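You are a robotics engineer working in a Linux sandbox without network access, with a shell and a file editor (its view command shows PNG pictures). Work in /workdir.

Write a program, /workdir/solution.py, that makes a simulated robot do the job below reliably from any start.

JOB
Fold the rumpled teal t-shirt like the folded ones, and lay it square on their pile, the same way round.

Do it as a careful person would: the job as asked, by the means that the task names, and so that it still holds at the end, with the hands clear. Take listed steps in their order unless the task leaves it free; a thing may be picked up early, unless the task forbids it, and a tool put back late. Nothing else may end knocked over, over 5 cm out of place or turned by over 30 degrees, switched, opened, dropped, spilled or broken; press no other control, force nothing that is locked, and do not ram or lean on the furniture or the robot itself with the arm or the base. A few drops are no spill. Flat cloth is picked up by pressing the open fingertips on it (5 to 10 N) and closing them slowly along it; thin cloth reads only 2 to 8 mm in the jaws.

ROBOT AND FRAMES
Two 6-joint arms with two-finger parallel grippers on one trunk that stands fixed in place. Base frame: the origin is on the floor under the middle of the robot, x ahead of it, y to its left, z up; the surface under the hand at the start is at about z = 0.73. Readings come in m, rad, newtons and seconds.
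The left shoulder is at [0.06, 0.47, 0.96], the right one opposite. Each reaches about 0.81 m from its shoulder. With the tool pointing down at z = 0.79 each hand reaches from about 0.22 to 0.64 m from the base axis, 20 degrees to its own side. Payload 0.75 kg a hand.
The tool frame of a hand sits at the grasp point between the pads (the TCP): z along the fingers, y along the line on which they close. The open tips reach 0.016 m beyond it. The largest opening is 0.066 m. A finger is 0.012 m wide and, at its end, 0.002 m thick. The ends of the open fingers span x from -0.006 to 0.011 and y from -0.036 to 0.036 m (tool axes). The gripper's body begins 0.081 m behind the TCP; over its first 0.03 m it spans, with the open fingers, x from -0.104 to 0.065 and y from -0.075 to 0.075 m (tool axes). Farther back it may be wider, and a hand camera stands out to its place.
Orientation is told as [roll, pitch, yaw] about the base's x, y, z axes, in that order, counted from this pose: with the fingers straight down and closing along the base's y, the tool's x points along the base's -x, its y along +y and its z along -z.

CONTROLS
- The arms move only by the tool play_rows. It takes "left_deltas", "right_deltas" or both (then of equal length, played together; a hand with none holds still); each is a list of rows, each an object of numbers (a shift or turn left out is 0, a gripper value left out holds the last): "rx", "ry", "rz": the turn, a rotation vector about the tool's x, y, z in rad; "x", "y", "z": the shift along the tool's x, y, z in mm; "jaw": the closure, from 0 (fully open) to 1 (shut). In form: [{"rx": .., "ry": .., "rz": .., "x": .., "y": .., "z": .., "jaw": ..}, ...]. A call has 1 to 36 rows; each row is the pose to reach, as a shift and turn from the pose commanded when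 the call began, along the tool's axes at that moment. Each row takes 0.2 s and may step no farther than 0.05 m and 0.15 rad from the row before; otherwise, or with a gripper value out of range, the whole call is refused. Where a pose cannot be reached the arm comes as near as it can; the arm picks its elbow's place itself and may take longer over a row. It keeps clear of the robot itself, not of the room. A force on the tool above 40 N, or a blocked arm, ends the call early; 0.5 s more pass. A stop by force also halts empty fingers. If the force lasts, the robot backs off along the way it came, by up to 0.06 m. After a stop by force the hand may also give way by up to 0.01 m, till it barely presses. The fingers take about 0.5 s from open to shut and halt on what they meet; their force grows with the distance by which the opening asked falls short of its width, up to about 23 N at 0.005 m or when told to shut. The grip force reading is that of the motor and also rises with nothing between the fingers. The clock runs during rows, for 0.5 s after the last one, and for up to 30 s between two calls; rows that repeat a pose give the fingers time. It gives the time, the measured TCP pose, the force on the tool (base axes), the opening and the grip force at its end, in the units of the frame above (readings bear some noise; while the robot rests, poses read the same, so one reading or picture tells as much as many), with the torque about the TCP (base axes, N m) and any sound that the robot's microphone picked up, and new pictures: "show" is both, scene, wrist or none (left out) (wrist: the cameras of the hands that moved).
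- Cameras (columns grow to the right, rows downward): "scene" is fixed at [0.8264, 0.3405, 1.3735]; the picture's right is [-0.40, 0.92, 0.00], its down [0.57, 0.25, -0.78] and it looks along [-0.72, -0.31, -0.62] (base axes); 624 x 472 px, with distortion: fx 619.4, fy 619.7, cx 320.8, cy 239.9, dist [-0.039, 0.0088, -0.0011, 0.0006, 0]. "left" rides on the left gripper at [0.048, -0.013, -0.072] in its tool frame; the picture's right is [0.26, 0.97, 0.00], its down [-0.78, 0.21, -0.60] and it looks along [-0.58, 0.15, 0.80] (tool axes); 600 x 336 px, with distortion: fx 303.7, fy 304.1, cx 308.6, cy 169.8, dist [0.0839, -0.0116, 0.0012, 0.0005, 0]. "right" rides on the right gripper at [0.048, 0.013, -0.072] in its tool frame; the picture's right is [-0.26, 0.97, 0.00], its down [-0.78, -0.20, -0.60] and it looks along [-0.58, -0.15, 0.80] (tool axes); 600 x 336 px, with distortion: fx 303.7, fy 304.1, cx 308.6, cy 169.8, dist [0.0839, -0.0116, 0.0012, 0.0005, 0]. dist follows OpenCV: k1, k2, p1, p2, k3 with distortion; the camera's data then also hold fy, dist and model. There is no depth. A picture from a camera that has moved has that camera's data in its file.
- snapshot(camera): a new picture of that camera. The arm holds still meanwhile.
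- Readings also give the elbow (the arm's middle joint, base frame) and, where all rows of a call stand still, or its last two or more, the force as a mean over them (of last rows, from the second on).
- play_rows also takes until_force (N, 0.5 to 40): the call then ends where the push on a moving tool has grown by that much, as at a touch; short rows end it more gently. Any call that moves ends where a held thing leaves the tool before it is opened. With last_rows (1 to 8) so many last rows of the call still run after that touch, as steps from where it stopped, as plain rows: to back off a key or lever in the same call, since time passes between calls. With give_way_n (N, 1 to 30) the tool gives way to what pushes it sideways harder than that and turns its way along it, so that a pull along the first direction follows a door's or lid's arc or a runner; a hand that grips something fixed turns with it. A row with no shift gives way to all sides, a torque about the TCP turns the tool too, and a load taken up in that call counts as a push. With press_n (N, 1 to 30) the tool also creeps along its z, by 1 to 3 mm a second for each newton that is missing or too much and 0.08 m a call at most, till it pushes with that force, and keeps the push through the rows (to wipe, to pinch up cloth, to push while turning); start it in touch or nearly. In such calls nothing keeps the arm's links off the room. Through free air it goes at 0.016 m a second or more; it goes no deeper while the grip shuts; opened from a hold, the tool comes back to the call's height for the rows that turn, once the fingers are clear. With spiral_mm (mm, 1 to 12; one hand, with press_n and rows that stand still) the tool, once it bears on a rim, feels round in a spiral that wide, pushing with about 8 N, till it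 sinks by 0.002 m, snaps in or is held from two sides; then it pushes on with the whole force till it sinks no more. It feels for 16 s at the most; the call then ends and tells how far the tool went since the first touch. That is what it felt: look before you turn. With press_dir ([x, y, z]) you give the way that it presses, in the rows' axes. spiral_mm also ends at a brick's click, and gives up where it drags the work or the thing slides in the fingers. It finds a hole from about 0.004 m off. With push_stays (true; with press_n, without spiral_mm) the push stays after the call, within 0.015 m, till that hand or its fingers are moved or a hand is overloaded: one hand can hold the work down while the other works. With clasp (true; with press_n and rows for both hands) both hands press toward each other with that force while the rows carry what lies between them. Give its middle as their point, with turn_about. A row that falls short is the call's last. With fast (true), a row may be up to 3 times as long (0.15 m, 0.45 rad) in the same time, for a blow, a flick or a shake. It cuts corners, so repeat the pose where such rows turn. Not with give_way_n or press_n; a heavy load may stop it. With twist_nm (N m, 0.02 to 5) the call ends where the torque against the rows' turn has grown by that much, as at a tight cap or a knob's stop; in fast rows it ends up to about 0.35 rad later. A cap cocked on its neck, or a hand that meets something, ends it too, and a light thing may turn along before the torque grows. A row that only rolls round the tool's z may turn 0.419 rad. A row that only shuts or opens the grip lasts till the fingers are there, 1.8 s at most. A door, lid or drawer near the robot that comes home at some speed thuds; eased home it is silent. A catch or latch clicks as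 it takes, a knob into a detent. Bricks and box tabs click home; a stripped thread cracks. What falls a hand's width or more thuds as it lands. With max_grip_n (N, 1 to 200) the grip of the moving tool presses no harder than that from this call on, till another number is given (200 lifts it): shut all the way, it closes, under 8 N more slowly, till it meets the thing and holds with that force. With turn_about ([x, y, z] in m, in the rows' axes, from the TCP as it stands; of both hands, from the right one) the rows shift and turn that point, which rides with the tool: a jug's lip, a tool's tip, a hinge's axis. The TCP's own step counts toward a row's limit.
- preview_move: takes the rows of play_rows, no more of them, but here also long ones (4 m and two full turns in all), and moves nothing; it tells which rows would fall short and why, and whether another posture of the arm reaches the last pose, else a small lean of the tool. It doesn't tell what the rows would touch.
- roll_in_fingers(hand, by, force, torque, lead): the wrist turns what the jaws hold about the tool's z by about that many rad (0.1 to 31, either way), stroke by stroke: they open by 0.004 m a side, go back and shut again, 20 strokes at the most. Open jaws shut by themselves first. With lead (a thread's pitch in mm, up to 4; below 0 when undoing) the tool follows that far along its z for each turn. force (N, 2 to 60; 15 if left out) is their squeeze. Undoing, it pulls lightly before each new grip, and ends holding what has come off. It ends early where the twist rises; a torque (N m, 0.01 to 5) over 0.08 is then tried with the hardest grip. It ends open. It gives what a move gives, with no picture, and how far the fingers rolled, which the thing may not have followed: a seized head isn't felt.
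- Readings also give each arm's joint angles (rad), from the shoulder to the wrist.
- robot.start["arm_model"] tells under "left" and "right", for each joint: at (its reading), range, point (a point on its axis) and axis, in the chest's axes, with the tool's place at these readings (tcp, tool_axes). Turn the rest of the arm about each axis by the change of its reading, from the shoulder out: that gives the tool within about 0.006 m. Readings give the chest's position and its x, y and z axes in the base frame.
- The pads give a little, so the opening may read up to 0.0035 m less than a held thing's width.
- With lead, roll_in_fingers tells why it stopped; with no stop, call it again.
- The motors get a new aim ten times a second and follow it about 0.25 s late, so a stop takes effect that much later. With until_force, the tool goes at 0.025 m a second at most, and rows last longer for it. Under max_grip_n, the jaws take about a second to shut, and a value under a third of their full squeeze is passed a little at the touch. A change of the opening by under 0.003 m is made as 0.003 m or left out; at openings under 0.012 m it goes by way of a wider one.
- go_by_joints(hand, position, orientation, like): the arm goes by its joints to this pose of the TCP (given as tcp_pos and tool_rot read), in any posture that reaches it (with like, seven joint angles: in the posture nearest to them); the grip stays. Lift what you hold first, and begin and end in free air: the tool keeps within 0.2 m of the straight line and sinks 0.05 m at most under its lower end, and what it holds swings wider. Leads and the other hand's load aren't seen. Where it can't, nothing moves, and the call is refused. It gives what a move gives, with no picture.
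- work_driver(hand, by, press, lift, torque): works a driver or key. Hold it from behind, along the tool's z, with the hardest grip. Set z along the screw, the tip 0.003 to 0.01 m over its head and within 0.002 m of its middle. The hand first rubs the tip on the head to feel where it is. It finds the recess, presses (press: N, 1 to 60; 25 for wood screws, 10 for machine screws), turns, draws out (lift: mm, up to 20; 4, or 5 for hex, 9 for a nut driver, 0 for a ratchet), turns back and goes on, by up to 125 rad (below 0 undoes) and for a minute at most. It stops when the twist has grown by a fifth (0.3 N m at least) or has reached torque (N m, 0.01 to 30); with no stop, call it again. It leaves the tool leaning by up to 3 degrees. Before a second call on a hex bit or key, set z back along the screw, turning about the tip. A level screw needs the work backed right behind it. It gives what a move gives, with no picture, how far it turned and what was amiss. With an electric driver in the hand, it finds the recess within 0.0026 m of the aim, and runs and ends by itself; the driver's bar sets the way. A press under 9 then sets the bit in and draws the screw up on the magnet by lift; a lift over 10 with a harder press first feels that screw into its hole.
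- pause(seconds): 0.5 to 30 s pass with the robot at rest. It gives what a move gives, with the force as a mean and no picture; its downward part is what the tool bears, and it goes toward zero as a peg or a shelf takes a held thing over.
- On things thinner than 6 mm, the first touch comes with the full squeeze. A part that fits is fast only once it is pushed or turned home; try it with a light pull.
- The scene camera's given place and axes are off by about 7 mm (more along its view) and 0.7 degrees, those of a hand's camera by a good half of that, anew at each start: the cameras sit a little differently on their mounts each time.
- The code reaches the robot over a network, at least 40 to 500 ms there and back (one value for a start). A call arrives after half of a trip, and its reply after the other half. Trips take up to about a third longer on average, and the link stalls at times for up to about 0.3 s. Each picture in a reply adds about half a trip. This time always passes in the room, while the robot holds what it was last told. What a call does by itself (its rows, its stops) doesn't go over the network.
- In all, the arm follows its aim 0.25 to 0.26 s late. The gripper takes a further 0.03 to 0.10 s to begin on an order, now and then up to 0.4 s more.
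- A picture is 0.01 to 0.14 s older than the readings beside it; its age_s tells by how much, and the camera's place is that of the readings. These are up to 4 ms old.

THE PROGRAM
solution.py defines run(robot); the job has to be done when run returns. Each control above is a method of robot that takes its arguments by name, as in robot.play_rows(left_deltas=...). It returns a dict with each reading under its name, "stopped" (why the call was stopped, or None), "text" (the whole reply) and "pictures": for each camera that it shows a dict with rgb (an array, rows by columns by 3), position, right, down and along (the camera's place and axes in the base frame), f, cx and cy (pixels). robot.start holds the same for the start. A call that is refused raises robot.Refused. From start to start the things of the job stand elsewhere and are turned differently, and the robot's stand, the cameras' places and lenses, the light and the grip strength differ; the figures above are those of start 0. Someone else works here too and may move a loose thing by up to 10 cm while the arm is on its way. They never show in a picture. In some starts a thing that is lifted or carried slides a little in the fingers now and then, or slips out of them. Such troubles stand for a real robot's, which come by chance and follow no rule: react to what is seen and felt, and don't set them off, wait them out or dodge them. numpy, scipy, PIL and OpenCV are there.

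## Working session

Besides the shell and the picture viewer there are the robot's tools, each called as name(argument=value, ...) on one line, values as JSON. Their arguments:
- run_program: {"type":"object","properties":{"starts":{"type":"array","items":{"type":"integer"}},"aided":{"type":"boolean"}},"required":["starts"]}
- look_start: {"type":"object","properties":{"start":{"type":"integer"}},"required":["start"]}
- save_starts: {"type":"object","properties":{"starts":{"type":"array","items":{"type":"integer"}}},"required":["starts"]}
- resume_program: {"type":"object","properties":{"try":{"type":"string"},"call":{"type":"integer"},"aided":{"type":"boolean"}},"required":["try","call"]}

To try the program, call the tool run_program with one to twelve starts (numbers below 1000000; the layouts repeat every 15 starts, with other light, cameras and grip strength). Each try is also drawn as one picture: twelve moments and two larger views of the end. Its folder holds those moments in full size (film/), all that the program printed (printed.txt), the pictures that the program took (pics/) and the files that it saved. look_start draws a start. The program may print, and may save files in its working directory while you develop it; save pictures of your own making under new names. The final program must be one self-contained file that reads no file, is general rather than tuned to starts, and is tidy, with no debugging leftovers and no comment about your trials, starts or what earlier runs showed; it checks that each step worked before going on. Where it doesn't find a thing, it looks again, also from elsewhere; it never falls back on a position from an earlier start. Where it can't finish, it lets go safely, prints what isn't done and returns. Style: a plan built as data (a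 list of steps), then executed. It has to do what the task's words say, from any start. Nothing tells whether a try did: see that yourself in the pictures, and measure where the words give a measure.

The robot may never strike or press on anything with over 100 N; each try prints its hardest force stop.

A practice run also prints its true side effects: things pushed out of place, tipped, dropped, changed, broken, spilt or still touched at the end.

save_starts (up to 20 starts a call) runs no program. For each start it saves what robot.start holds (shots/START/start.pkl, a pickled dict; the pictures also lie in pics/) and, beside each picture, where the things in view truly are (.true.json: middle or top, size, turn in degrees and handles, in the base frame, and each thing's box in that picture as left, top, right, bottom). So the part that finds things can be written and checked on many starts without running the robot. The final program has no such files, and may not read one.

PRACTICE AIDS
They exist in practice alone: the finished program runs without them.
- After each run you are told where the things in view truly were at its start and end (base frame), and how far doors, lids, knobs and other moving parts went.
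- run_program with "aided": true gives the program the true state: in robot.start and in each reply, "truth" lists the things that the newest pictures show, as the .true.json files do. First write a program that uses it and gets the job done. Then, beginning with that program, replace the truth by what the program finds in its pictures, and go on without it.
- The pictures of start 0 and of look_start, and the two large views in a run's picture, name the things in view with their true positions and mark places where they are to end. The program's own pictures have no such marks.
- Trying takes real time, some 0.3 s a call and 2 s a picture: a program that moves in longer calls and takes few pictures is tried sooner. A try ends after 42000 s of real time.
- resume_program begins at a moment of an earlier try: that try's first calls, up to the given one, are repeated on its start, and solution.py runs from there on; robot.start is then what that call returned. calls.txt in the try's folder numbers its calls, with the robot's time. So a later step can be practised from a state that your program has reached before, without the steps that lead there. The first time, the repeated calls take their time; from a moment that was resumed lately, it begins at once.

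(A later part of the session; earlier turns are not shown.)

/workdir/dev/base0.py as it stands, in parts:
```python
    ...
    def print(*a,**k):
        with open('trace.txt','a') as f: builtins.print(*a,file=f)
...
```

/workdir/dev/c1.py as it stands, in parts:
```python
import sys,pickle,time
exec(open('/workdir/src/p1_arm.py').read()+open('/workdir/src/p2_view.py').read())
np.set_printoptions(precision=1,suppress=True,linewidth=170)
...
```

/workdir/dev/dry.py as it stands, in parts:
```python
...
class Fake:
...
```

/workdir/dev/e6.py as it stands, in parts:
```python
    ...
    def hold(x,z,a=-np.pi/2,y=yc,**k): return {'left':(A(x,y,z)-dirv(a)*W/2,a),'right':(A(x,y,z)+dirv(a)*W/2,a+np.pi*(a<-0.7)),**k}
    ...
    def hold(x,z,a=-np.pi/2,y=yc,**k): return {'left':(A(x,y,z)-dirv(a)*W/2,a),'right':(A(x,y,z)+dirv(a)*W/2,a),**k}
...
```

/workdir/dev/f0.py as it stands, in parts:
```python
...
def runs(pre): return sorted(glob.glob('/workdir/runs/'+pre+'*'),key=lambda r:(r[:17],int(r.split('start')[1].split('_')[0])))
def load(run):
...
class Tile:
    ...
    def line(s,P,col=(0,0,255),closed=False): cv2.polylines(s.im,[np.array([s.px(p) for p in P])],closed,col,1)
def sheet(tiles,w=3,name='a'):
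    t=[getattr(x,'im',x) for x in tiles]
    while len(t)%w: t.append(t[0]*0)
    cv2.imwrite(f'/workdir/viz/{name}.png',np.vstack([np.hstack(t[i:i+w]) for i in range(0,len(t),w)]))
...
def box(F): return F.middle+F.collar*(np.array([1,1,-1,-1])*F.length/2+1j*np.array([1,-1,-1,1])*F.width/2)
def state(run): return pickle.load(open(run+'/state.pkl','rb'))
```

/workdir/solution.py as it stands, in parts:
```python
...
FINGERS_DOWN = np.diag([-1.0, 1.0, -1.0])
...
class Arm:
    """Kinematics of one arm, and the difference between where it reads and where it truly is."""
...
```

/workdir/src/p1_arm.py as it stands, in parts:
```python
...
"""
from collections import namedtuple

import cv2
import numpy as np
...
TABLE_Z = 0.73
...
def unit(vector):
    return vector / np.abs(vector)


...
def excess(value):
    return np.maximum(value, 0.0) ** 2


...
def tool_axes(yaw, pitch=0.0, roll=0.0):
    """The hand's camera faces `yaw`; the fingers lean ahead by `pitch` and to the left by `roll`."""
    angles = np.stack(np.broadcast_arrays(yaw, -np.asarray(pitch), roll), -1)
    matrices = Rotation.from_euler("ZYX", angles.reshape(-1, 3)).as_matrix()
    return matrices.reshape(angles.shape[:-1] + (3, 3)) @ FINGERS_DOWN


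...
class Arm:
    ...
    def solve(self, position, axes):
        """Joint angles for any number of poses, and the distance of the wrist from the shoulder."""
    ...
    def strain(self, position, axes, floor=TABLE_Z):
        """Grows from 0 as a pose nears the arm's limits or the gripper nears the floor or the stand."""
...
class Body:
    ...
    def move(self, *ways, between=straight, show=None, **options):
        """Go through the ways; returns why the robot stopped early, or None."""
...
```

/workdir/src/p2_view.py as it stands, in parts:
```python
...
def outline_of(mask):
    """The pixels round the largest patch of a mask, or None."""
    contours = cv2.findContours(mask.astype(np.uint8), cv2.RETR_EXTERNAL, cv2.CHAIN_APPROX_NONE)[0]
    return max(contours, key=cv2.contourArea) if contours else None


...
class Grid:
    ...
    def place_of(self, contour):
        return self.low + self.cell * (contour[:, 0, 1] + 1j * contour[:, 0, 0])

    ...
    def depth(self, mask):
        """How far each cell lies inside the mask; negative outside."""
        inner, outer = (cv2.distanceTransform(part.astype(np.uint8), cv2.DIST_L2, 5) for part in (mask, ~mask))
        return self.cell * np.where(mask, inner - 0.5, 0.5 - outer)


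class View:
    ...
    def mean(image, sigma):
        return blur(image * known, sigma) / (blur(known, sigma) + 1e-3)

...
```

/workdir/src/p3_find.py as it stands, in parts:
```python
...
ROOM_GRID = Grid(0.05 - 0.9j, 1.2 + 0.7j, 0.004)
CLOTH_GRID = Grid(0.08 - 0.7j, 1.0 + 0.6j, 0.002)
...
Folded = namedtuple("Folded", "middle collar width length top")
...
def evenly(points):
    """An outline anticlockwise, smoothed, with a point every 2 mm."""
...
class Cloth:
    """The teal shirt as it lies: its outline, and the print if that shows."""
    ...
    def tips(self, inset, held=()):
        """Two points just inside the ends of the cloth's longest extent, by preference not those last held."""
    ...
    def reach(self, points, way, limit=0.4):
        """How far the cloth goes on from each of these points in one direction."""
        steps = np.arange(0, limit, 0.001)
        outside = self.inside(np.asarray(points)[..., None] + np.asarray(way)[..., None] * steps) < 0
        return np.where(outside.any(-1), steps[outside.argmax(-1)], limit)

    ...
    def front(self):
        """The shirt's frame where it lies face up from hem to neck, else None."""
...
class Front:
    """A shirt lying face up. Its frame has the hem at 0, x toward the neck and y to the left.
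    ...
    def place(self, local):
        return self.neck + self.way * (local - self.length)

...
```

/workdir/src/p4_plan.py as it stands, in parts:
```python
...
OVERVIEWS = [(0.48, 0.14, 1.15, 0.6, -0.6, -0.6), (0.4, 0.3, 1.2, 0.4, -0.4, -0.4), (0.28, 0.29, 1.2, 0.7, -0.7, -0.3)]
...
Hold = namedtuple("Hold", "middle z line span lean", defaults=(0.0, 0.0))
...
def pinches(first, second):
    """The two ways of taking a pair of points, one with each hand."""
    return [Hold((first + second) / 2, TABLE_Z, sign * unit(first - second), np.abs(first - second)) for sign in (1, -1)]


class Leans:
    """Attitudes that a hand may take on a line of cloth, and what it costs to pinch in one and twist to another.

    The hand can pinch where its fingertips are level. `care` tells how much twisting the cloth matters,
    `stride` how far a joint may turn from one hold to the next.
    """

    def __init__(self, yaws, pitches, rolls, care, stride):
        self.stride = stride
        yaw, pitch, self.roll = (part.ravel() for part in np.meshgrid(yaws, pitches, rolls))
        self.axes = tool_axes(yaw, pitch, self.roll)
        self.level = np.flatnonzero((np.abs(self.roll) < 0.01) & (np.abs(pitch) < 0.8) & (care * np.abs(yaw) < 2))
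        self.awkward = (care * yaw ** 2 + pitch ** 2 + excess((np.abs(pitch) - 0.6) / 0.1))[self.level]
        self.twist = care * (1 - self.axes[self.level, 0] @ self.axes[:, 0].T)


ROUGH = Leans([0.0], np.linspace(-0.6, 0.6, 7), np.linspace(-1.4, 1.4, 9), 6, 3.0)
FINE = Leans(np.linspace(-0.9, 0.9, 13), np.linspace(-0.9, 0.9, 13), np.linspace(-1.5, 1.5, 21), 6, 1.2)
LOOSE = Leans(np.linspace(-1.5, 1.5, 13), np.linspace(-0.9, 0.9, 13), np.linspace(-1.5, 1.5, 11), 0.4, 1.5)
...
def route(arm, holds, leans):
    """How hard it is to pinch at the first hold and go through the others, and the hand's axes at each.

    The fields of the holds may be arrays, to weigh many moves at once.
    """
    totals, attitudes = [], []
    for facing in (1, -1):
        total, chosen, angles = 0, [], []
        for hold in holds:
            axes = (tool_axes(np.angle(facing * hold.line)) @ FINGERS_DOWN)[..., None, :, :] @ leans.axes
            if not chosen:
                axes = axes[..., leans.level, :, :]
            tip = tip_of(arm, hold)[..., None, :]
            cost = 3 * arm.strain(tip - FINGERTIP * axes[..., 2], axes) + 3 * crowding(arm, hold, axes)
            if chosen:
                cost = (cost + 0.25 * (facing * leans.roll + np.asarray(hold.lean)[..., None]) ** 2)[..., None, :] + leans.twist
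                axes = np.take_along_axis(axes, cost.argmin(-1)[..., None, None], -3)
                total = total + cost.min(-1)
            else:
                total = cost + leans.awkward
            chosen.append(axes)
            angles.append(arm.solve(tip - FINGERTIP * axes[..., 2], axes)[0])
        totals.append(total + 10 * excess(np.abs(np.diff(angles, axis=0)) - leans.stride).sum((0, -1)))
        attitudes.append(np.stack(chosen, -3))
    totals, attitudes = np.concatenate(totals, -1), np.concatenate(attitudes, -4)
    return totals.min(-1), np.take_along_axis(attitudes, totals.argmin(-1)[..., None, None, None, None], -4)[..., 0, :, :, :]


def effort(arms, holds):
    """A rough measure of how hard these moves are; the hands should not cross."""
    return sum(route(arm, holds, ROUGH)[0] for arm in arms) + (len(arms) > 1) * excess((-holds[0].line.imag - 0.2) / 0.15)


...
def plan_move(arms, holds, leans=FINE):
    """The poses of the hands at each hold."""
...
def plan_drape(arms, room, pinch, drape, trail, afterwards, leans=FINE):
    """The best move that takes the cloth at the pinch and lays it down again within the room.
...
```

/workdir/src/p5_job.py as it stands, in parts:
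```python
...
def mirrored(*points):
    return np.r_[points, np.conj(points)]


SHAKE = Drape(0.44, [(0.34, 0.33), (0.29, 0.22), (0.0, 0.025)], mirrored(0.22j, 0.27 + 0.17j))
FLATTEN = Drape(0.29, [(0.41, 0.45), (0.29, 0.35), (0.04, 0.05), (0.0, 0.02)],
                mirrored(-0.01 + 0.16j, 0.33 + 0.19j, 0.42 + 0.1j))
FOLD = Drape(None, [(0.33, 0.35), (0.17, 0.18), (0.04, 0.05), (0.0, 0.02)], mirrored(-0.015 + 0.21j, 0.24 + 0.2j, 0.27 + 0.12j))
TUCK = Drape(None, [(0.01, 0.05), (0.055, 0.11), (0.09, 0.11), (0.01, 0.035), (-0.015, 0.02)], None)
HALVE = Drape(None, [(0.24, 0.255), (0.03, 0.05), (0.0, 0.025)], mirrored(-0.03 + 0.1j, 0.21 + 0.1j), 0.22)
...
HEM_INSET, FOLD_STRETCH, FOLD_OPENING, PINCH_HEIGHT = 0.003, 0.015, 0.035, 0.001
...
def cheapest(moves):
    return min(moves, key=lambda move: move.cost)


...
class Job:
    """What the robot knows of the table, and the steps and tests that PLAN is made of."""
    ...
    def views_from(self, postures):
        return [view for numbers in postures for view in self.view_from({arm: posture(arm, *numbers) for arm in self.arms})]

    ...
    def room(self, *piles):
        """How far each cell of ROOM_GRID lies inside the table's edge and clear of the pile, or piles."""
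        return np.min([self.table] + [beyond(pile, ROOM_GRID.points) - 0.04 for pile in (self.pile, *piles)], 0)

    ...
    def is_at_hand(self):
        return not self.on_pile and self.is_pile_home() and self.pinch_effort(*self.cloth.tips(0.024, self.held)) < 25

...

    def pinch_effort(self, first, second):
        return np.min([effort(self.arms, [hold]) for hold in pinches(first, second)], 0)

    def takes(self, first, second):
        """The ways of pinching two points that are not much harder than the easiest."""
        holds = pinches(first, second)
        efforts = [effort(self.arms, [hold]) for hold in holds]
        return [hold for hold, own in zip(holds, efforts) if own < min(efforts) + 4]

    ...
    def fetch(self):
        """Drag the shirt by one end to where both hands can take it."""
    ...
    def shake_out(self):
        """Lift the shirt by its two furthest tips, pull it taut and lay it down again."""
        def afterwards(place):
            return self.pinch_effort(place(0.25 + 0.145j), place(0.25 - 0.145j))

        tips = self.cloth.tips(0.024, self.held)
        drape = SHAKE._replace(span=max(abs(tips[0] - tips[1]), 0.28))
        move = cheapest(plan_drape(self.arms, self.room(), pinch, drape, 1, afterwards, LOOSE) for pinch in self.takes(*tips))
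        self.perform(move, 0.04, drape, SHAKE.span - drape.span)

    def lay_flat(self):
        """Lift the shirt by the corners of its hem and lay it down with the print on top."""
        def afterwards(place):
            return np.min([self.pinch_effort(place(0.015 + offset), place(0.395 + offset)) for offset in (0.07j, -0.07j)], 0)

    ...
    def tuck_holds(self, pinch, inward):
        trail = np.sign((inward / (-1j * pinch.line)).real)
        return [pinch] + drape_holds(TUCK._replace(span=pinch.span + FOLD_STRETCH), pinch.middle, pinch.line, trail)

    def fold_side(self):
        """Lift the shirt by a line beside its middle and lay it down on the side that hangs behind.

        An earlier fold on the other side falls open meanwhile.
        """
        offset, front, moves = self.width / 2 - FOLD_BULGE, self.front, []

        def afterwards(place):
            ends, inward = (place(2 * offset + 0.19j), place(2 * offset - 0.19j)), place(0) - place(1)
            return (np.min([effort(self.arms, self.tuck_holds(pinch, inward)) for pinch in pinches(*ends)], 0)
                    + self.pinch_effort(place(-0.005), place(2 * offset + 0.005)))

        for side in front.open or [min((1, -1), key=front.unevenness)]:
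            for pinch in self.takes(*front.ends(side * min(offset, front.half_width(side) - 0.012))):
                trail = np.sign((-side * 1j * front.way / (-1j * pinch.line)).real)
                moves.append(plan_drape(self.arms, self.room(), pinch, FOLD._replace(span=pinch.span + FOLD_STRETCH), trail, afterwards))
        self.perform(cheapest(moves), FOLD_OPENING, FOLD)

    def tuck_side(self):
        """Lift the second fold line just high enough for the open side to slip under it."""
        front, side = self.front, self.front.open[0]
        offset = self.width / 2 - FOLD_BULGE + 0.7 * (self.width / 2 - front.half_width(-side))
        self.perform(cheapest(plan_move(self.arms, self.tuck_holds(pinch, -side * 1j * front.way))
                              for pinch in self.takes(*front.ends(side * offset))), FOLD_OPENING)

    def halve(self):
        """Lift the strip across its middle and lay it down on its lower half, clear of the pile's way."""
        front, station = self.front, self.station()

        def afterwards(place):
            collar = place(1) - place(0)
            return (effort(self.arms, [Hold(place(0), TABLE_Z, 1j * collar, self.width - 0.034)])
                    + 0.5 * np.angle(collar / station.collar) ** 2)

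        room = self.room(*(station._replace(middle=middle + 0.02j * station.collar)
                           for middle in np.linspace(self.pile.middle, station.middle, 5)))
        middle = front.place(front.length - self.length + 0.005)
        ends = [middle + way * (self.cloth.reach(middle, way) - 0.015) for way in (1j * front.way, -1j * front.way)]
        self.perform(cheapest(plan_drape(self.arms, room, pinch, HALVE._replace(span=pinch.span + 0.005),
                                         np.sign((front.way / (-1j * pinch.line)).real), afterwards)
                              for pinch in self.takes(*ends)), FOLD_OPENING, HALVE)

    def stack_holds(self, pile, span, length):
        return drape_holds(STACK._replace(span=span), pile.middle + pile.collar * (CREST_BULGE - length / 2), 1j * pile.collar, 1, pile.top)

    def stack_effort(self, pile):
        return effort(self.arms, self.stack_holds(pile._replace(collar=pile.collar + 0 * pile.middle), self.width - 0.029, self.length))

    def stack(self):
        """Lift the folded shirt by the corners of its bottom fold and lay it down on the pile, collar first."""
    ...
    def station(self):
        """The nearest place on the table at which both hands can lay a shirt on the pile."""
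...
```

View /workdir/viz/a.png

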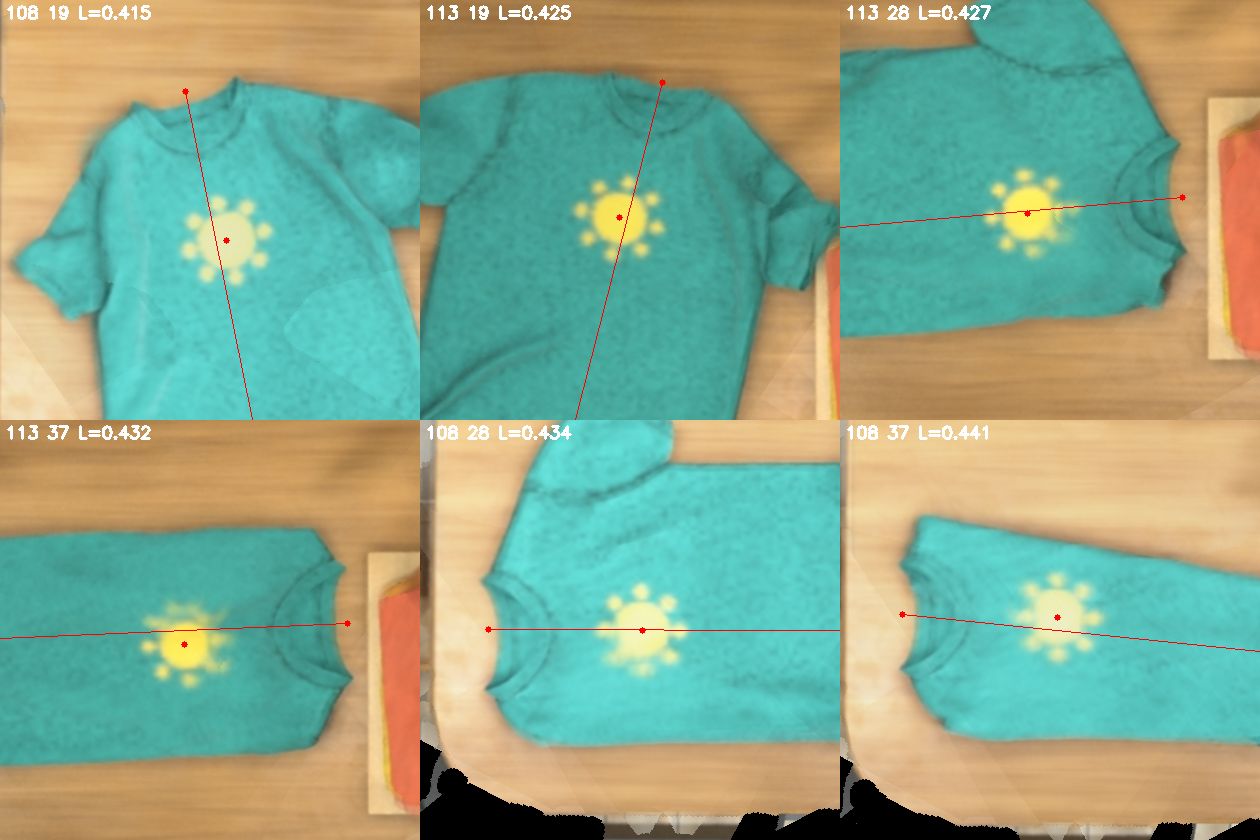

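```bash
cd /workdir; cat > dev/g1.py <<'E'
# synthetic pipeline through the planner
exec(open('/workdir/dev/f0.py').read())
sys.path.insert(0,'/workdir/dev'); from dry import Fake
def synth(poly,emblem=None,z=0.735):
    c=Cloth.__new__(Cloth); g=CLOTH_GRID; i=(np.array(poly)-g.low)/g.cell
    m=cv2.fillPoly(np.zeros(g.shape,np.uint8),[np.round(np.stack([i.imag,i.real],1)).astype(np.int32)],1)>0
    c.mask=m; c.area=m.sum()*4e-6; c.whole=True; c.middle=g.points[m].mean(); c.depth=g.depth(m); c.outline=evenly(g.place_of(outline_of(m))); c.emblem=emblem; c.z=z
    return c
Cloth.has_moved=lambda s,v:False
def half(w): return np.array([0.159j,0.29+0.159j,0.27+0.21j,0.34+0.24j,0.395+0.15j,0.43+0.055j,0.42] if w is None else [1j*w,0.412+1j*w,0.43+0.055j,0.42])
def shirt(hem,way,l=None,r=None): return hem+way*np.r_[half(l),half(r).conj()[::-1]]
T=[]
R=[r for r in runs('011') if len(sys.argv)<2 or r[-3:] in sys.argv[1:]]
for r in R:
    log,arms,views=load(r); S=state(r); V=views(4,5,6)
    f=Fake(globals(),log[0]); job=Job(f); job.table=S['table']; job.pile=job.home=Folded(*S['pile']); job.views_from(OVERVIEWS[-1:])
    job.cloth=Cloth(V,0.75)
    t=Tile(V,0.52-0.08j,0.52,0.73,380,r[-3:]); t.line(ROOM_GRID.place_of(outline_of(job.room()>0)),(255,255,255),True)
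    M=[]; P=job.perform
    def perform(move,*a): M.append(move); print('  %.1f'%move.cost,'(%.0fs)'%(time.time()-t0),end=''); P(move,*a); job.views_from(OVERVIEWS)
    job.perform=perform; print(r[-3:],'eff %.1f'%job.pinch_effort(*job.cloth.tips(0.024)),end='')
    def frame():
        h,p=M[-1].holds[-1],M[-1].holds[-2]; return h.middle,unit(p.middle-h.middle),h.line
    def setf(hem,way,l=None,r=None,col=(0,0,255)):
        p=shirt(hem,way,l,r); job.cloth=synth(p,hem+way*0.284); job.front=Front(job.cloth,hem+way*0.43); t.line(p,col,True)
    if not job.is_at_hand():
        t0=time.time(); tips=job.cloth.tips(0.024); job.fetch(); a,b=M[-1].holds[0].middle,M[-1].holds[-1].middle; t.line([a,b],(0,255,255)); o=max(tips,key=lambda p:abs(p-a))
        if abs(o-b)>0.44: o=b+0.44*unit(o-b)
        job.cloth=synth([b,(o+b)/2+0.2j*(o-b),o,(o+b)/2-0.2j*(o-b)]); job.held=()
    t0=time.time(); job.shake_out(); m,a,l=frame(); t.line(m+a*np.array([0.22j,-0.22j,0.25-0.16j,0.25+0.16j]),(0,0,0),True)
    job.hem=m+a*np.array([0.25-0.159j,0.25+0.159j]); job.cloth.emblem=None
    t0=time.time(); job.lay_flat(); m,a,l=frame(); setf(m,a); F=job.front
    t0=time.time(); job.fold_side(); m,a,l=frame(); p=M[-1].holds[0]; way=F.way*l/p.line; side=int(np.sign(((p.middle-F.place(0))/F.way).imag))
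    hem=m+a*0.073-way*0.205; setf(hem,way,*((0.093,None) if side>0 else (None,0.093)),col=(255,0,0))
    t0=time.time(); job.tuck_side(); setf(hem,way,0.093,0.093,(255,0,0))
    t0=time.time(); job.halve(); m,a,l=frame(); job.package=Folded(m+a*0.095,a,0.186,0.226,0.75); t.line(box(job.package),(0,255,0),True)
    st=job.station(); t.line(box(st),(0,128,255),True); print('  station',np.round((st.middle-job.home.middle)/job.home.collar,2),'%.1f'%job.stack_effort(st),end='')
    job.pile=st; t0=time.time(); job.stack()
    print('  bad',f.bad,'t',round(f.t)); T.append(t)
sheet(T,4)
E
time python3 dev/g1.py 2>&1 | cut -c1-220 | tail -40
```

```text
105 eff 229.4  2.8 (0s)  1.2 (1s)  13.6 (2s)  4.9 (9s)  0.3 (0s)  5.1 (2s)  station (-0.07+0.42j) 355.9  1.2 (0s)  bad 0 t 172
106 eff 87.4  1.2 (0s)  0.3 (1s)  11.7 (2s)  4.0 (9s)  0.3 (0s)  2.2 (2s)  station (-0.07+0.32j) 1.3  0.8 (0s)  bad 0 t 173
107 eff 3.1  0.3 (1s)  2.8 (2s)  3.7 (8s)  0.3 (0s)  338.1 (2s)  station (-0.05+0.38j) 2.2  1038.5 (0s)Traceback (most recent call last):
  File "/workdir/dev/g1.py", line 38, in <module>
    job.pile=st; t0=time.time(); job.stack()
                                 ~~~~~~~~~^^
  File "<string>", line 1357, in stack
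  File "/workdir/dev/g1.py", line 20, in perform
    def perform(move,*a): M.append(move); print('  %.1f'%move.cost,'(%.0fs)'%(time.time()-t0),end=''); P(move,*a); job.views_from(OVERVIEWS)
                                                                                                       ~^^^^^^^^^
  File "<string>", line 1231, in perform
  File "<string>", line 1201, in pinch
Setback: the hands cannot get at the shirt
real	0m51.720s
user	0m51.029s
sys	0m1.015s
```

```bash
cd /workdir; python3 - <<'E'
def sub(path, pairs):
    s=open(path).read()
    for a,b in pairs:
        assert s.count(a)==1,(path,a,s.count(a))
        s=s.replace(a,b)
    open(path,'w').write(s)
sub('src/p4_plan.py',[
('''def effort(arms, holds):
    """A rough measure of how hard these moves are; the hands should not cross."""
    return sum(route(arm, holds, ROUGH)[0]''','''def effort(arms, holds, leans=ROUGH):
    """A rough measure of how hard these moves are; the hands should not cross."""
    return sum(route(arm, holds, leans)[0]'''),
('''ROUGH = Leans([0.0], np.linspace(-0.6, 0.6, 7), np.linspace(-1.4, 1.4, 9), 6, 3.0)''','''ROUGH = Leans([0.0], np.linspace(-0.9, 0.9, 13), np.linspace(-1.4, 1.4, 9), 6, 3.0)'''),
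])
sub('src/p5_job.py',[
('''    def pinch_effort(self, first, second):
        return np.min([effort(self.arms, [hold]) for hold in pinches(first, second)], 0)

    def takes(self, first, second):''','''    def pinch_effort(self, first, second, leans=ROUGH):
        return np.min([effort(self.arms, [hold], leans) for hold in pinches(first, second)], 0)

    def takes(self, first, second, leans=FINE):'''),
('''efforts = [effort(self.arms, [hold]) for hold in holds]''','''efforts = [effort(self.arms, [hold], leans) for hold in holds]'''),
('''self.pinch_effort(*self.cloth.tips(0.024, self.held)) < 25''','''self.pinch_effort(*self.cloth.tips(0.024, self.held), LOOSE) < 20'''),
('''for pinch in self.takes(*tips))''','''for pinch in self.takes(*tips, LOOSE))'''),
('''        return effort(self.arms, self.stack_holds(pile._replace(collar=pile.collar + 0 * pile.middle), self.width - 0.029, self.length))''',
'''        holds = self.stack_holds(pile._replace(collar=pile.collar + 0 * pile.middle), self.width - 0.029, self.length)
        return effort(self.arms, holds[::-1])'''),
])
E
cat > dev/f11.py <<'E'
exec(open('/workdir/dev/f0.py').read())
sys.path.insert(0,'/workdir/dev'); from dry import Fake
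for r in runs('011'):
    log,arms,views=load(r); S=state(r); V=views(4,5,6)
    f=Fake(globals(),log[0]); job=Job(f); job.table=S['table']; h=job.pile=job.home=Folded(*S['pile'])
    tips=Cloth(V,0.75).tips(0.024)
    t0=time.time(); st=job.station(); print(r[-3:],'heap %.1f'%job.pinch_effort(*tips,LOOSE),np.round((st.middle-h.middle)/h.collar,2),np.round(st.middle,2),'%.1f'%job.stack_effort(st),'%.1fs'%(time.time()-t0), job.stack_effort(st._replace(middle=st.middle+1j*h.collar*np.array([-0.06,-0.04,-0.02,0.02,0.04,0.08]))).round(1))
E
python3 dev/f11.py
```

```text
105 heap 2.2 (-0.05+0.28j) (0.52-0.1j) 1.5 0.7s [16.9  4.5  2.6  0.8  0.7  0.7]
106 heap 0.4 (-0.05+0.16j) (0.37-0.2j) 2.1 0.7s [49.  20.1  6.3  1.9  1.2  0.7]
107 heap 0.0 (0.03+0.3j) (0.38-0.21j) 1.9 0.7s [56.1 22.9  6.6  1.6  1.3  0.9]
108 heap 0.0 (-0.05+0.34j) (0.36-0.18j) 1.5 0.7s [9.7 2.9 2.2 1.2 0.9 0.4]
109 heap 1.0 (-0.03+0.36j) (0.52-0.12j) 1.0 0.7s [58.8  7.8  3.4  0.9  0.8  0.8]
110 heap 0.1 0.3j (0.37-0.21j) 2.3 0.7s [59.2 25.1  7.5  2.1  1.5  0.9]
111 heap 0.0 (-0.02+0.3j) (0.35-0.22j) 2.3 0.7s [56.  23.9  7.4  2.2  1.5  0.9]
112 heap 5.2 (0.03+0.36j) (0.53-0.12j) 1.0 0.7s [58.   9.1  4.   0.9  0.8  0.8]
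113 heap 1.7 0.1j (0.37-0.21j) 2.2 0.7s [54.5 22.4  6.6  1.9  1.5  0.9]
114 heap 0.0 (-0.02+0.32j) (0.36-0.19j) 1.6 0.7s [17.1  5.3  2.1  1.2  1.   0.5]
115 heap 0.0 (-0.1+0.24j) (0.39-0.17j) 1.9 0.7s [20.1  6.8  2.2  1.6  1.2  0.8]
116 heap 91.1 (-0.05+0.14j) (0.39-0.18j) 2.0 0.7s [31.8 11.6  3.8  1.6  1.3  0.8]
```

```bash
cd /workdir; sed -i "s/job.pinch_effort(\*job.cloth.tips(0.024))/job.pinch_effort(*job.cloth.tips(0.024),LOOSE)/" dev/g1.py; time python3 dev/g1.py 2>&1 | cut -c1-220 | tail -40
```

```text
105 eff 2.2  3.7 (2s)  13.3 (3s)  6.1 (13s)  0.3 (0s)  3.5 (3s)  station (-0.05+0.28j) 1.5  1.1 (0s)  bad 0 t 151
106 eff 0.4  0.7 (2s)  8.6 (3s)  4.7 (14s)  0.1 (0s)  2.5 (3s)  station (-0.05+0.16j) 2.1  1.0 (0s)  bad 0 t 156
107 eff 0.0  0.3 (2s)  2.3 (3s)  4.4 (14s)  0.4 (0s)  55.7 (3s)  station (0.03+0.3j) 1.9  18.2 (0s)  bad 0 t 165
108 eff 0.0  0.5 (2s)  5.5 (3s)  4.3 (13s)  0.4 (0s)  71.6 (3s)  station (-0.05+0.34j) 1.5  35.8 (0s)  bad 0 t 165
109 eff 1.0  2.8 (2s)  9.7 (3s)  12.7 (15s)  0.4 (0s)  8.3 (3s)  station (-0.03+0.36j) 1.0  1.0 (0s)  bad 0 t 156
110 eff 0.1  0.7 (2s)  3.8 (3s)  5.7 (14s)  0.2 (0s)  49.8 (4s)  station 0.3j 2.3  24.7 (0s)  bad 0 t 169
111 eff 0.0  0.3 (2s)  2.3 (3s)  4.4 (15s)  0.2 (0s)  52.4 (4s)  station (-0.02+0.3j) 2.3  11.4 (0s)  bad 0 t 159
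112 eff 5.2  7.1 (2s)  11.0 (3s)  15.3 (22s)  0.5 (0s)  3.6 (3s)  station (0.03+0.36j) 1.0  1.1 (0s)  bad 0 t 160
113 eff 1.7  2.2 (2s)  5.6 (3s)  6.2 (15s)  0.2 (0s)  44.3 (3s)  station 0.1j 2.2  36.4 (0s)  bad 0 t 155
114 eff 0.0  0.3 (2s)  3.1 (3s)  5.4 (15s)  0.2 (0s)  88.0 (4s)  station (-0.02+0.32j) 1.6  50.1 (0s)  bad 0 t 161
115 eff 0.0  0.3 (2s)  25.7 (3s)  11.3 (14s)  0.1 (0s)  92.5 (3s)  station (-0.1+0.24j) 1.9  82.9 (0s)   BAD row right 1 [ 0.443 -0.024  0.756] [0.81 1.23 0.52 0.14 1.45 1.2 ] 0.598
   BAD row right 2 [ 0.443 -0.024  0.75 ] [0.81 1.24 0.52 0.14 1.44 1.2 ] 0.598
   BAD row right 3 [ 0.443 -0.024  0.75 ] [0.81 1.24 0.52 0.14 1.44 1.2 ] 0.598
  bad 3 t 153
116 eff 91.1  4.4 (0s)  0.3 (2s)  23.7 (3s)  8.9 (13s)  0.2 (0s)  48.0 (3s)  station (-0.05+0.14j) 2.0  45.6 (0s)  bad 0 t 177
real	5m5.506s
user	4m49.440s
sys	0m15.886s
```

View /workdir/viz/a.png

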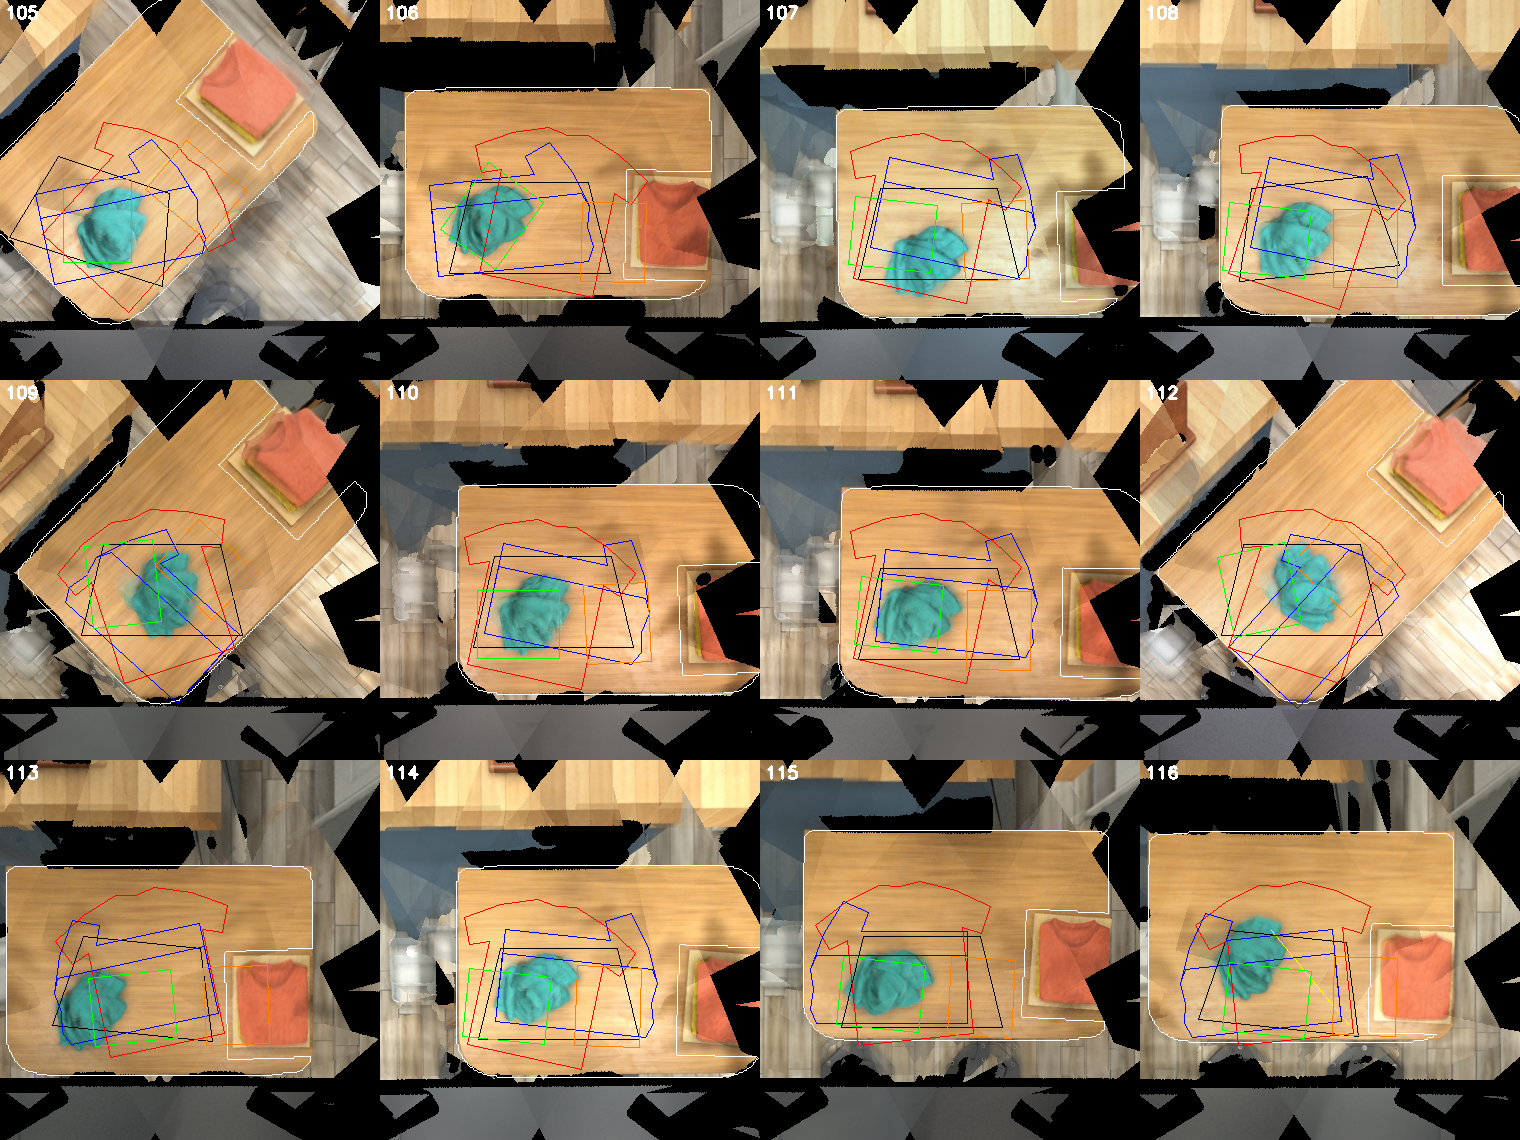

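```bash
cd /workdir; cat > dev/sub.py <<'E'
def sub(path, pairs):
    s=open('/workdir/src/'+path).read()
    for a,b in pairs:
        assert s.count(a)==1,(path,a,s.count(a))
        s=s.replace(a,b)
    open('/workdir/src/'+path,'w').write(s)
E
python3 - <<'E'
exec(open('dev/sub.py').read())
sub('p5_job.py',[
('''        def afterwards(place):
            ends, inward = (place(2 * offset + 0.19j), place(2 * offset - 0.19j)), place(0) - place(1)
            return (np.min([effort(self.arms, self.tuck_holds(pinch, inward)) for pinch in pinches(*ends)], 0)
                    + self.pinch_effort(place(-0.005), place(2 * offset + 0.005)))
''','''        def afterwards(collar_side, place):
            ends, inward = (place(2 * offset + 0.19j), place(2 * offset - 0.19j)), place(0) - place(1)
            across = Hold(place(offset), TABLE_Z, 1j * (place(1j * collar_side) - place(0)), self.width - 0.03)
            return effort(self.arms, self.tuck_holds(pinches(*ends)[0], inward)) + effort(self.arms, [across], WRY, 0)
'''),
('''                moves.append(plan_drape(self.arms, self.room(), pinch, FOLD._replace(span=pinch.span + FOLD_STRETCH), trail, afterwards))''',
'''                moves.append(plan_drape(self.arms, self.room(), pinch, FOLD._replace(span=pinch.span + FOLD_STRETCH), trail,
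                                        partial(afterwards, np.sign((front.way / pinch.line).real))))'''),
('''        ends = [middle + way * (self.cloth.reach(middle, way) - 0.015) for way in (1j * front.way, -1j * front.way)]
        self.perform(cheapest(plan_drape(self.arms, room, pinch, HALVE._replace(span=pinch.span + 0.005),
                                         np.sign((front.way / (-1j * pinch.line)).real), afterwards)
                              for pinch in self.takes(*ends)), FOLD_OPENING, HALVE)''',
'''        pinch = pinches(*(middle + way * (self.cloth.reach(middle, way) - 0.015) for way in (1j * front.way, -1j * front.way)))[0]
        self.perform(plan_drape(self.arms, room, pinch, HALVE._replace(span=pinch.span + 0.005), 1, afterwards), FOLD_OPENING, HALVE)'''),
('''effort(self.arms, [Hold(place(0), TABLE_Z, 1j * collar, self.width - 0.034)])''','''effort(self.arms, [Hold(place(0), TABLE_Z, 1j * collar, self.width - 0.034)], WRY)'''),
('''effort(self.arms, [across], WRY, 0)''','''effort(self.arms, [across], WRY)'''),
])
sub('p1_arm.py',[('from collections import namedtuple\n','from collections import namedtuple\nfrom functools import partial\n')])
sub('p4_plan.py',[('''FINE = Leans(''','''WRY = Leans(np.linspace(-0.6, 0.6, 5), np.linspace(-0.75, 0.75, 11), [0.0], 6, 3.0)
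FINE = Leans(''')])
E
time python3 dev/g1.py 2>&1 | cut -c1-220 | tail -40
```

```text
105 eff 2.2  3.7 (2s)  13.3 (3s)  3.3 (10s)  0.2 (0s)  3.7 (3s)  station (-0.05+0.28j) 1.5  1.1 (0s)  bad 0 t 154
106 eff 0.4  0.7 (2s)  8.6 (3s)  4.3 (10s)  0.1 (0s)  2.5 (3s)  station (-0.05+0.16j) 2.1  1.0 (0s)  bad 0 t 156
107 eff 0.0  0.3 (2s)  2.3 (3s)  10.8 (10s)  0.4 (0s)  11.9 (3s)  station (0.03+0.3j) 1.9  0.8 (0s)  bad 0 t 150
108 eff 0.0  0.5 (2s)  5.5 (3s)  9.1 (11s)  0.4 (0s)  7.3 (3s)  station (-0.05+0.34j) 1.5  0.7 (0s)  bad 0 t 163
109 eff 1.0  2.8 (2s)  9.7 (4s)  6.3 (11s)  0.4 (0s)  3.1 (3s)  station (-0.03+0.36j) 1.0  5.2 (0s)  bad 0 t 163
110 eff 0.1  0.7 (2s)  3.8 (3s)  10.9 (12s)  0.3 (0s)  5.3 (3s)  station 0.3j 2.3  0.8 (0s)  bad 0 t 152
111 eff 0.0  0.3 (2s)  2.3 (4s)  12.7 (12s)  0.5 (0s)  10.7 (4s)  station (-0.02+0.3j) 2.3  0.8 (0s)  bad 0 t 151
112 eff 5.2  7.1 (2s)  11.0 (3s)  6.8 (17s)  0.3 (0s)  8.5 (3s)  station (0.03+0.36j) 1.0  1.3 (0s)  bad 0 t 165
113 eff 1.7  2.2 (2s)  5.6 (4s)  18.0 (12s)  0.6 (0s)  12.4 (4s)  station 0.1j 2.2  1.3 (0s)  bad 0 t 151
114 eff 0.0  0.3 (2s)  3.1 (3s)  13.1 (11s)  0.2 (0s)  13.3 (3s)  station (-0.02+0.32j) 1.6  0.7 (0s)  bad 0 t 151
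115 eff 0.0  0.3 (2s)  25.7 (3s)  10.8 (11s)  0.1 (0s)  6.2 (3s)  station (-0.1+0.24j) 1.9  0.6 (0s)  bad 0 t 153
116 eff 91.1  4.4 (0s)  0.3 (2s)  23.7 (3s)  28.0 (11s)  0.1 (0s)  6.2 (4s)  station (-0.05+0.14j) 2.0  0.6 (0s)  bad 0 t 177
real	4m40.431s
user	4m22.115s
sys	0m12.957s
```

View /workdir/viz/a.png

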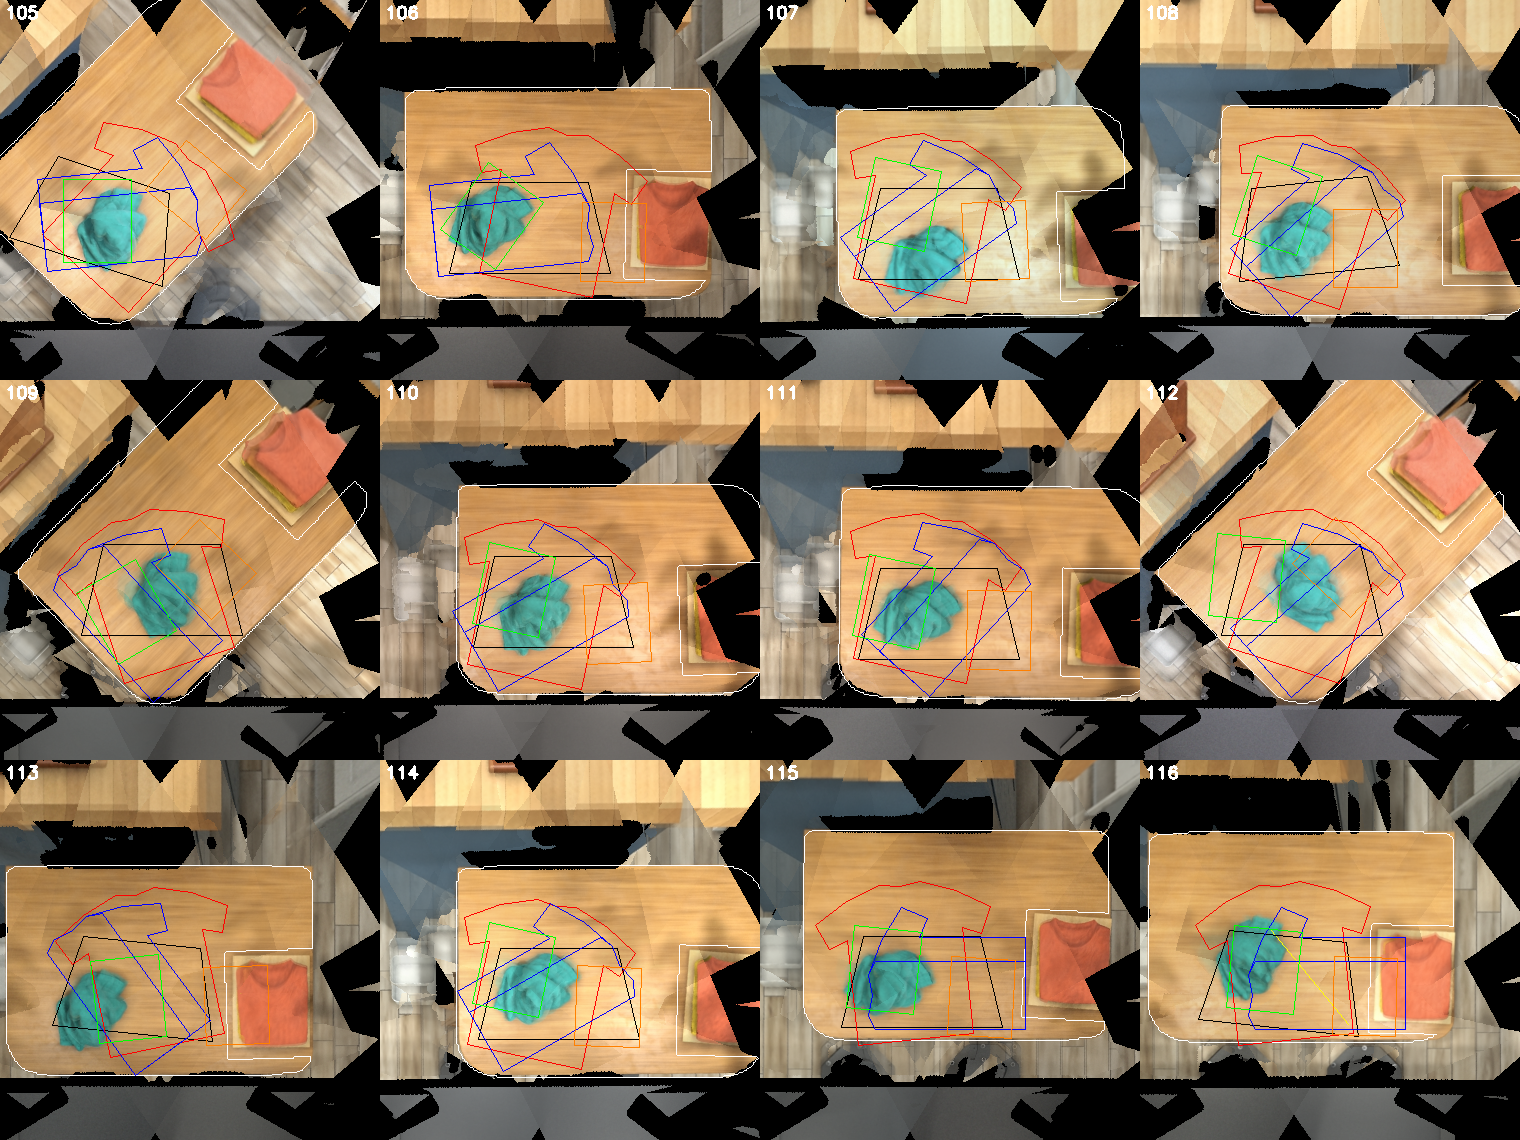

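```bash
cd /workdir; cat > dev/f12.py <<'E'
exec(open('/workdir/dev/f0.py').read())
arms=[Arm('left',1),Arm('right',-1)]
for span in (0.156,0.168):
  for x in (0.34,0.385):
    for th in (0,10,20,30):
        col=1j*np.exp(-1j*np.radians(th)); out=[]
        for y in (-0.06,-0.03,0,0.03,0.06):
            h=Hold(x+1j*y,TABLE_Z,1j*col,span); m=plan_move(arms,[h])
            out.append('%6.1f/%5.1f'%(m.cost,effort(arms,[h],WRY)))
        print(span,x,th,*out)
h=Hold(0.385+0.0j,TABLE_Z,-1+0j,0.168); m=plan_move(arms,[h])
for a,p in m.poses[0].items(): print(a.name,p.position,p.axes[:,2],p.axes[:,0],a.strain(*p),a.solve(*p))
E
python3 dev/f12.py
```

```text
0.156 0.34 0   47.2/ 47.2   47.8/ 47.8   55.2/ 55.2  115.1/115.1  145.9/145.9
0.156 0.34 10   47.2/ 47.2   47.2/ 47.2   49.0/ 49.0   80.8/ 80.8  129.1/129.1
0.156 0.34 20   47.2/ 47.2   47.2/ 47.2   47.2/ 47.2   52.2/ 52.2  112.4/112.4
0.156 0.34 30   24.4/ 24.4   24.5/ 24.5   24.8/ 24.8   25.4/ 25.4   33.1/ 33.1
0.156 0.385 0   11.4/ 11.4   25.1/ 21.8   81.3/ 78.7  111.4/109.7  157.1/156.1
0.156 0.385 10    3.7/  3.9    8.7/  8.7   65.7/ 65.7   89.7/ 89.7  129.2/129.2
0.156 0.385 20    0.8/  0.8    1.2/  1.4   15.1/ 15.4   73.0/ 74.2  104.9/105.7
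0.156 0.385 30    0.2/  0.2    0.2/  0.2    0.9/  1.0   26.8/ 27.4   76.0/ 77.6
0.168 0.34 0   43.3/ 43.3   43.3/ 43.3   50.9/ 50.9  105.2/105.2  143.2/143.2
0.168 0.34 10   44.1/ 49.2   44.1/ 49.2   44.2/ 49.3   95.2/100.3  124.9/130.0
0.168 0.34 20   41.3/ 42.3   41.3/ 42.3   41.3/ 42.3   46.4/ 47.5  106.4/107.4
0.168 0.34 30   21.7/ 21.7   21.8/ 21.8   22.0/ 22.0   22.4/ 22.4   31.6/ 31.6
0.168 0.385 0    2.0/  2.0   21.8/ 21.8   67.8/ 67.8  107.0/107.0  155.5/155.5
0.168 0.385 10    2.2/  2.2    4.7/  4.7   56.6/ 56.6   88.1/ 88.1  128.6/128.6
0.168 0.385 20    0.9/  0.9    0.9/  0.9   14.6/ 14.6   70.2/ 70.2  102.2/102.2
0.168 0.385 30    0.0/  0.0    0.0/  0.0    0.4/  0.4   34.1/ 34.1   77.2/ 77.2
left [0.296 0.    0.745] [ 0.296 -0.    -0.955] [-0.955  0.    -0.296] 0.36775762928353256 (array([-1.21 ,  0.836,  1.38 ,  0.376,  0.853, -1.449]), np.float64(0.5028395039021442))
right [ 0.467 -0.001  0.746] [ 0.143  0.044 -0.989] [-0.945 -0.292 -0.149] 3.3540513323547727 (array([ 0.883,  1.224,  0.556, -0.087,  1.237,  0.607]), np.float64(0.5960716592195746))
```

```bash
cd /workdir; python3 - <<'E'
exec(open('dev/sub.py').read())
sub('p4_plan.py',[
('''    The hand can pinch where its fingertips are level. `care`''','''    The hand can pinch where its fingertips are nearly level. `care`'''),
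('''        self.level = np.flatnonzero((np.abs(self.roll) < 0.01) & (np.abs(pitch) < 0.8) & (care * np.abs(yaw) < 2))
        self.awkward = (care * yaw ** 2 + pitch ** 2 + excess((np.abs(pitch) - 0.6) / 0.1))[self.level]''',
'''        self.level = np.flatnonzero((np.abs(self.roll) < np.where(np.hypot(yaw, pitch) < 0.35, 0.31, 0.01))
                                    & (np.abs(pitch) < 0.8) & (care * np.abs(yaw) < 2))
        self.awkward = (care * yaw ** 2 + pitch ** 2 + excess((np.abs(pitch) - 0.6) / 0.1) + 90 * self.roll ** 2)[self.level]'''),
('''WRY = Leans(np.linspace(-0.6, 0.6, 5), np.linspace(-0.75, 0.75, 11), [0.0], 6, 3.0)''','''WRY = Leans(np.linspace(-0.3, 0.3, 3), np.linspace(-0.75, 0.75, 11), np.linspace(-0.3, 0.3, 5), 6, 3.0)'''),
('''            axes = (tool_axes(np.angle(facing * hold.line)) @ FINGERS_DOWN)[..., None, :, :] @ leans.axes
            if not chosen:
                axes = axes[..., leans.level, :, :]
''','''            axes = ((tool_axes(np.angle(facing * hold.line)) @ FINGERS_DOWN)[..., None, :, :]
                    @ (leans.axes if chosen else leans.axes[leans.level]))
'''),
])
sub('p5_job.py',[
('mirrored(-0.015 + 0.21j, 0.24 + 0.2j, 0.27 + 0.12j))','\n             mirrored(-0.015 + 0.21j, 0.11 + 0.21j, 0.24 + 0.2j, 0.27 + 0.12j))'),
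('(self.cloth.reach(middle, way) - 0.015)','(self.cloth.reach(middle, way) - 0.011)'),
('place(0)), self.width - 0.03)','place(0)), self.width - 0.024)'),
])
E
sed -i 's/(0.0, 0.02)\], $/(0.0, 0.02)],/' src/p5_job.py; python3 dev/f12.py | sed -n 9,16p; time python3 dev/g1.py 107 112 113 115 116 2>&1 | cut -c1-220 | tail -40
```

```text
0.168 0.34 0   43.3/ 43.3   43.3/ 43.3   45.4/ 45.4   51.2/ 51.2   57.4/ 57.4
0.168 0.34 10   44.1/ 49.2   44.1/ 49.2   44.2/ 49.3   46.1/ 51.2   52.2/ 57.3
0.168 0.34 20   38.5/ 39.3   38.5/ 39.3   38.5/ 39.6   41.0/ 42.1   42.9/ 43.0
0.168 0.34 30   20.3/ 20.3   18.0/ 18.0   14.7/ 14.7   13.7/ 13.7   15.7/ 15.7
0.168 0.385 0    2.0/  2.0    4.0/  4.0   10.1/ 10.1   23.1/ 23.1   76.6/ 79.3
0.168 0.385 10    2.2/  2.2    4.2/  4.2    4.7/  4.7   10.3/ 10.3   27.1/ 27.1
0.168 0.385 20    0.9/  0.9    0.9/  0.9    2.9/  2.9    6.8/  6.8    9.8/  9.8
0.168 0.385 30    0.0/  0.0    0.0/  0.0    0.4/  0.4    2.0/  2.0    8.1/  8.1
107 eff 0.0  0.3 (2s)  2.3 (3s)  8.4 (10s)  0.1 (0s)  4.0 (3s)  station (0.03+0.3j) 1.9  0.8 (0s)  bad 0 t 150
112 eff 5.2  7.1 (2s)  11.0 (3s)  6.8 (11s)  0.3 (0s)  7.1 (3s)  station (0.03+0.36j) 1.0  1.1 (0s)  bad 0 t 165
113 eff 1.7  2.2 (2s)  5.6 (3s)  12.7 (11s)  0.3 (0s)  11.8 (3s)  station 0.1j 2.2  1.8 (0s)  bad 0 t 151
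115 eff 0.0  0.3 (2s)  25.7 (3s)  11.2 (9s)  0.1 (0s)  3.3 (3s)  station (-0.1+0.24j) 1.9  0.6 (0s)  bad 0 t 153
116 eff 91.1  4.4 (0s)  0.3 (2s)  23.7 (3s)  22.8 (10s)  0.0 (0s)  26.8 (3s)  station (-0.05+0.14j) 2.0  0.6 (0s)  bad 0 t 177
real	1m47.537s
user	1m42.549s
sys	0m5.370s
```

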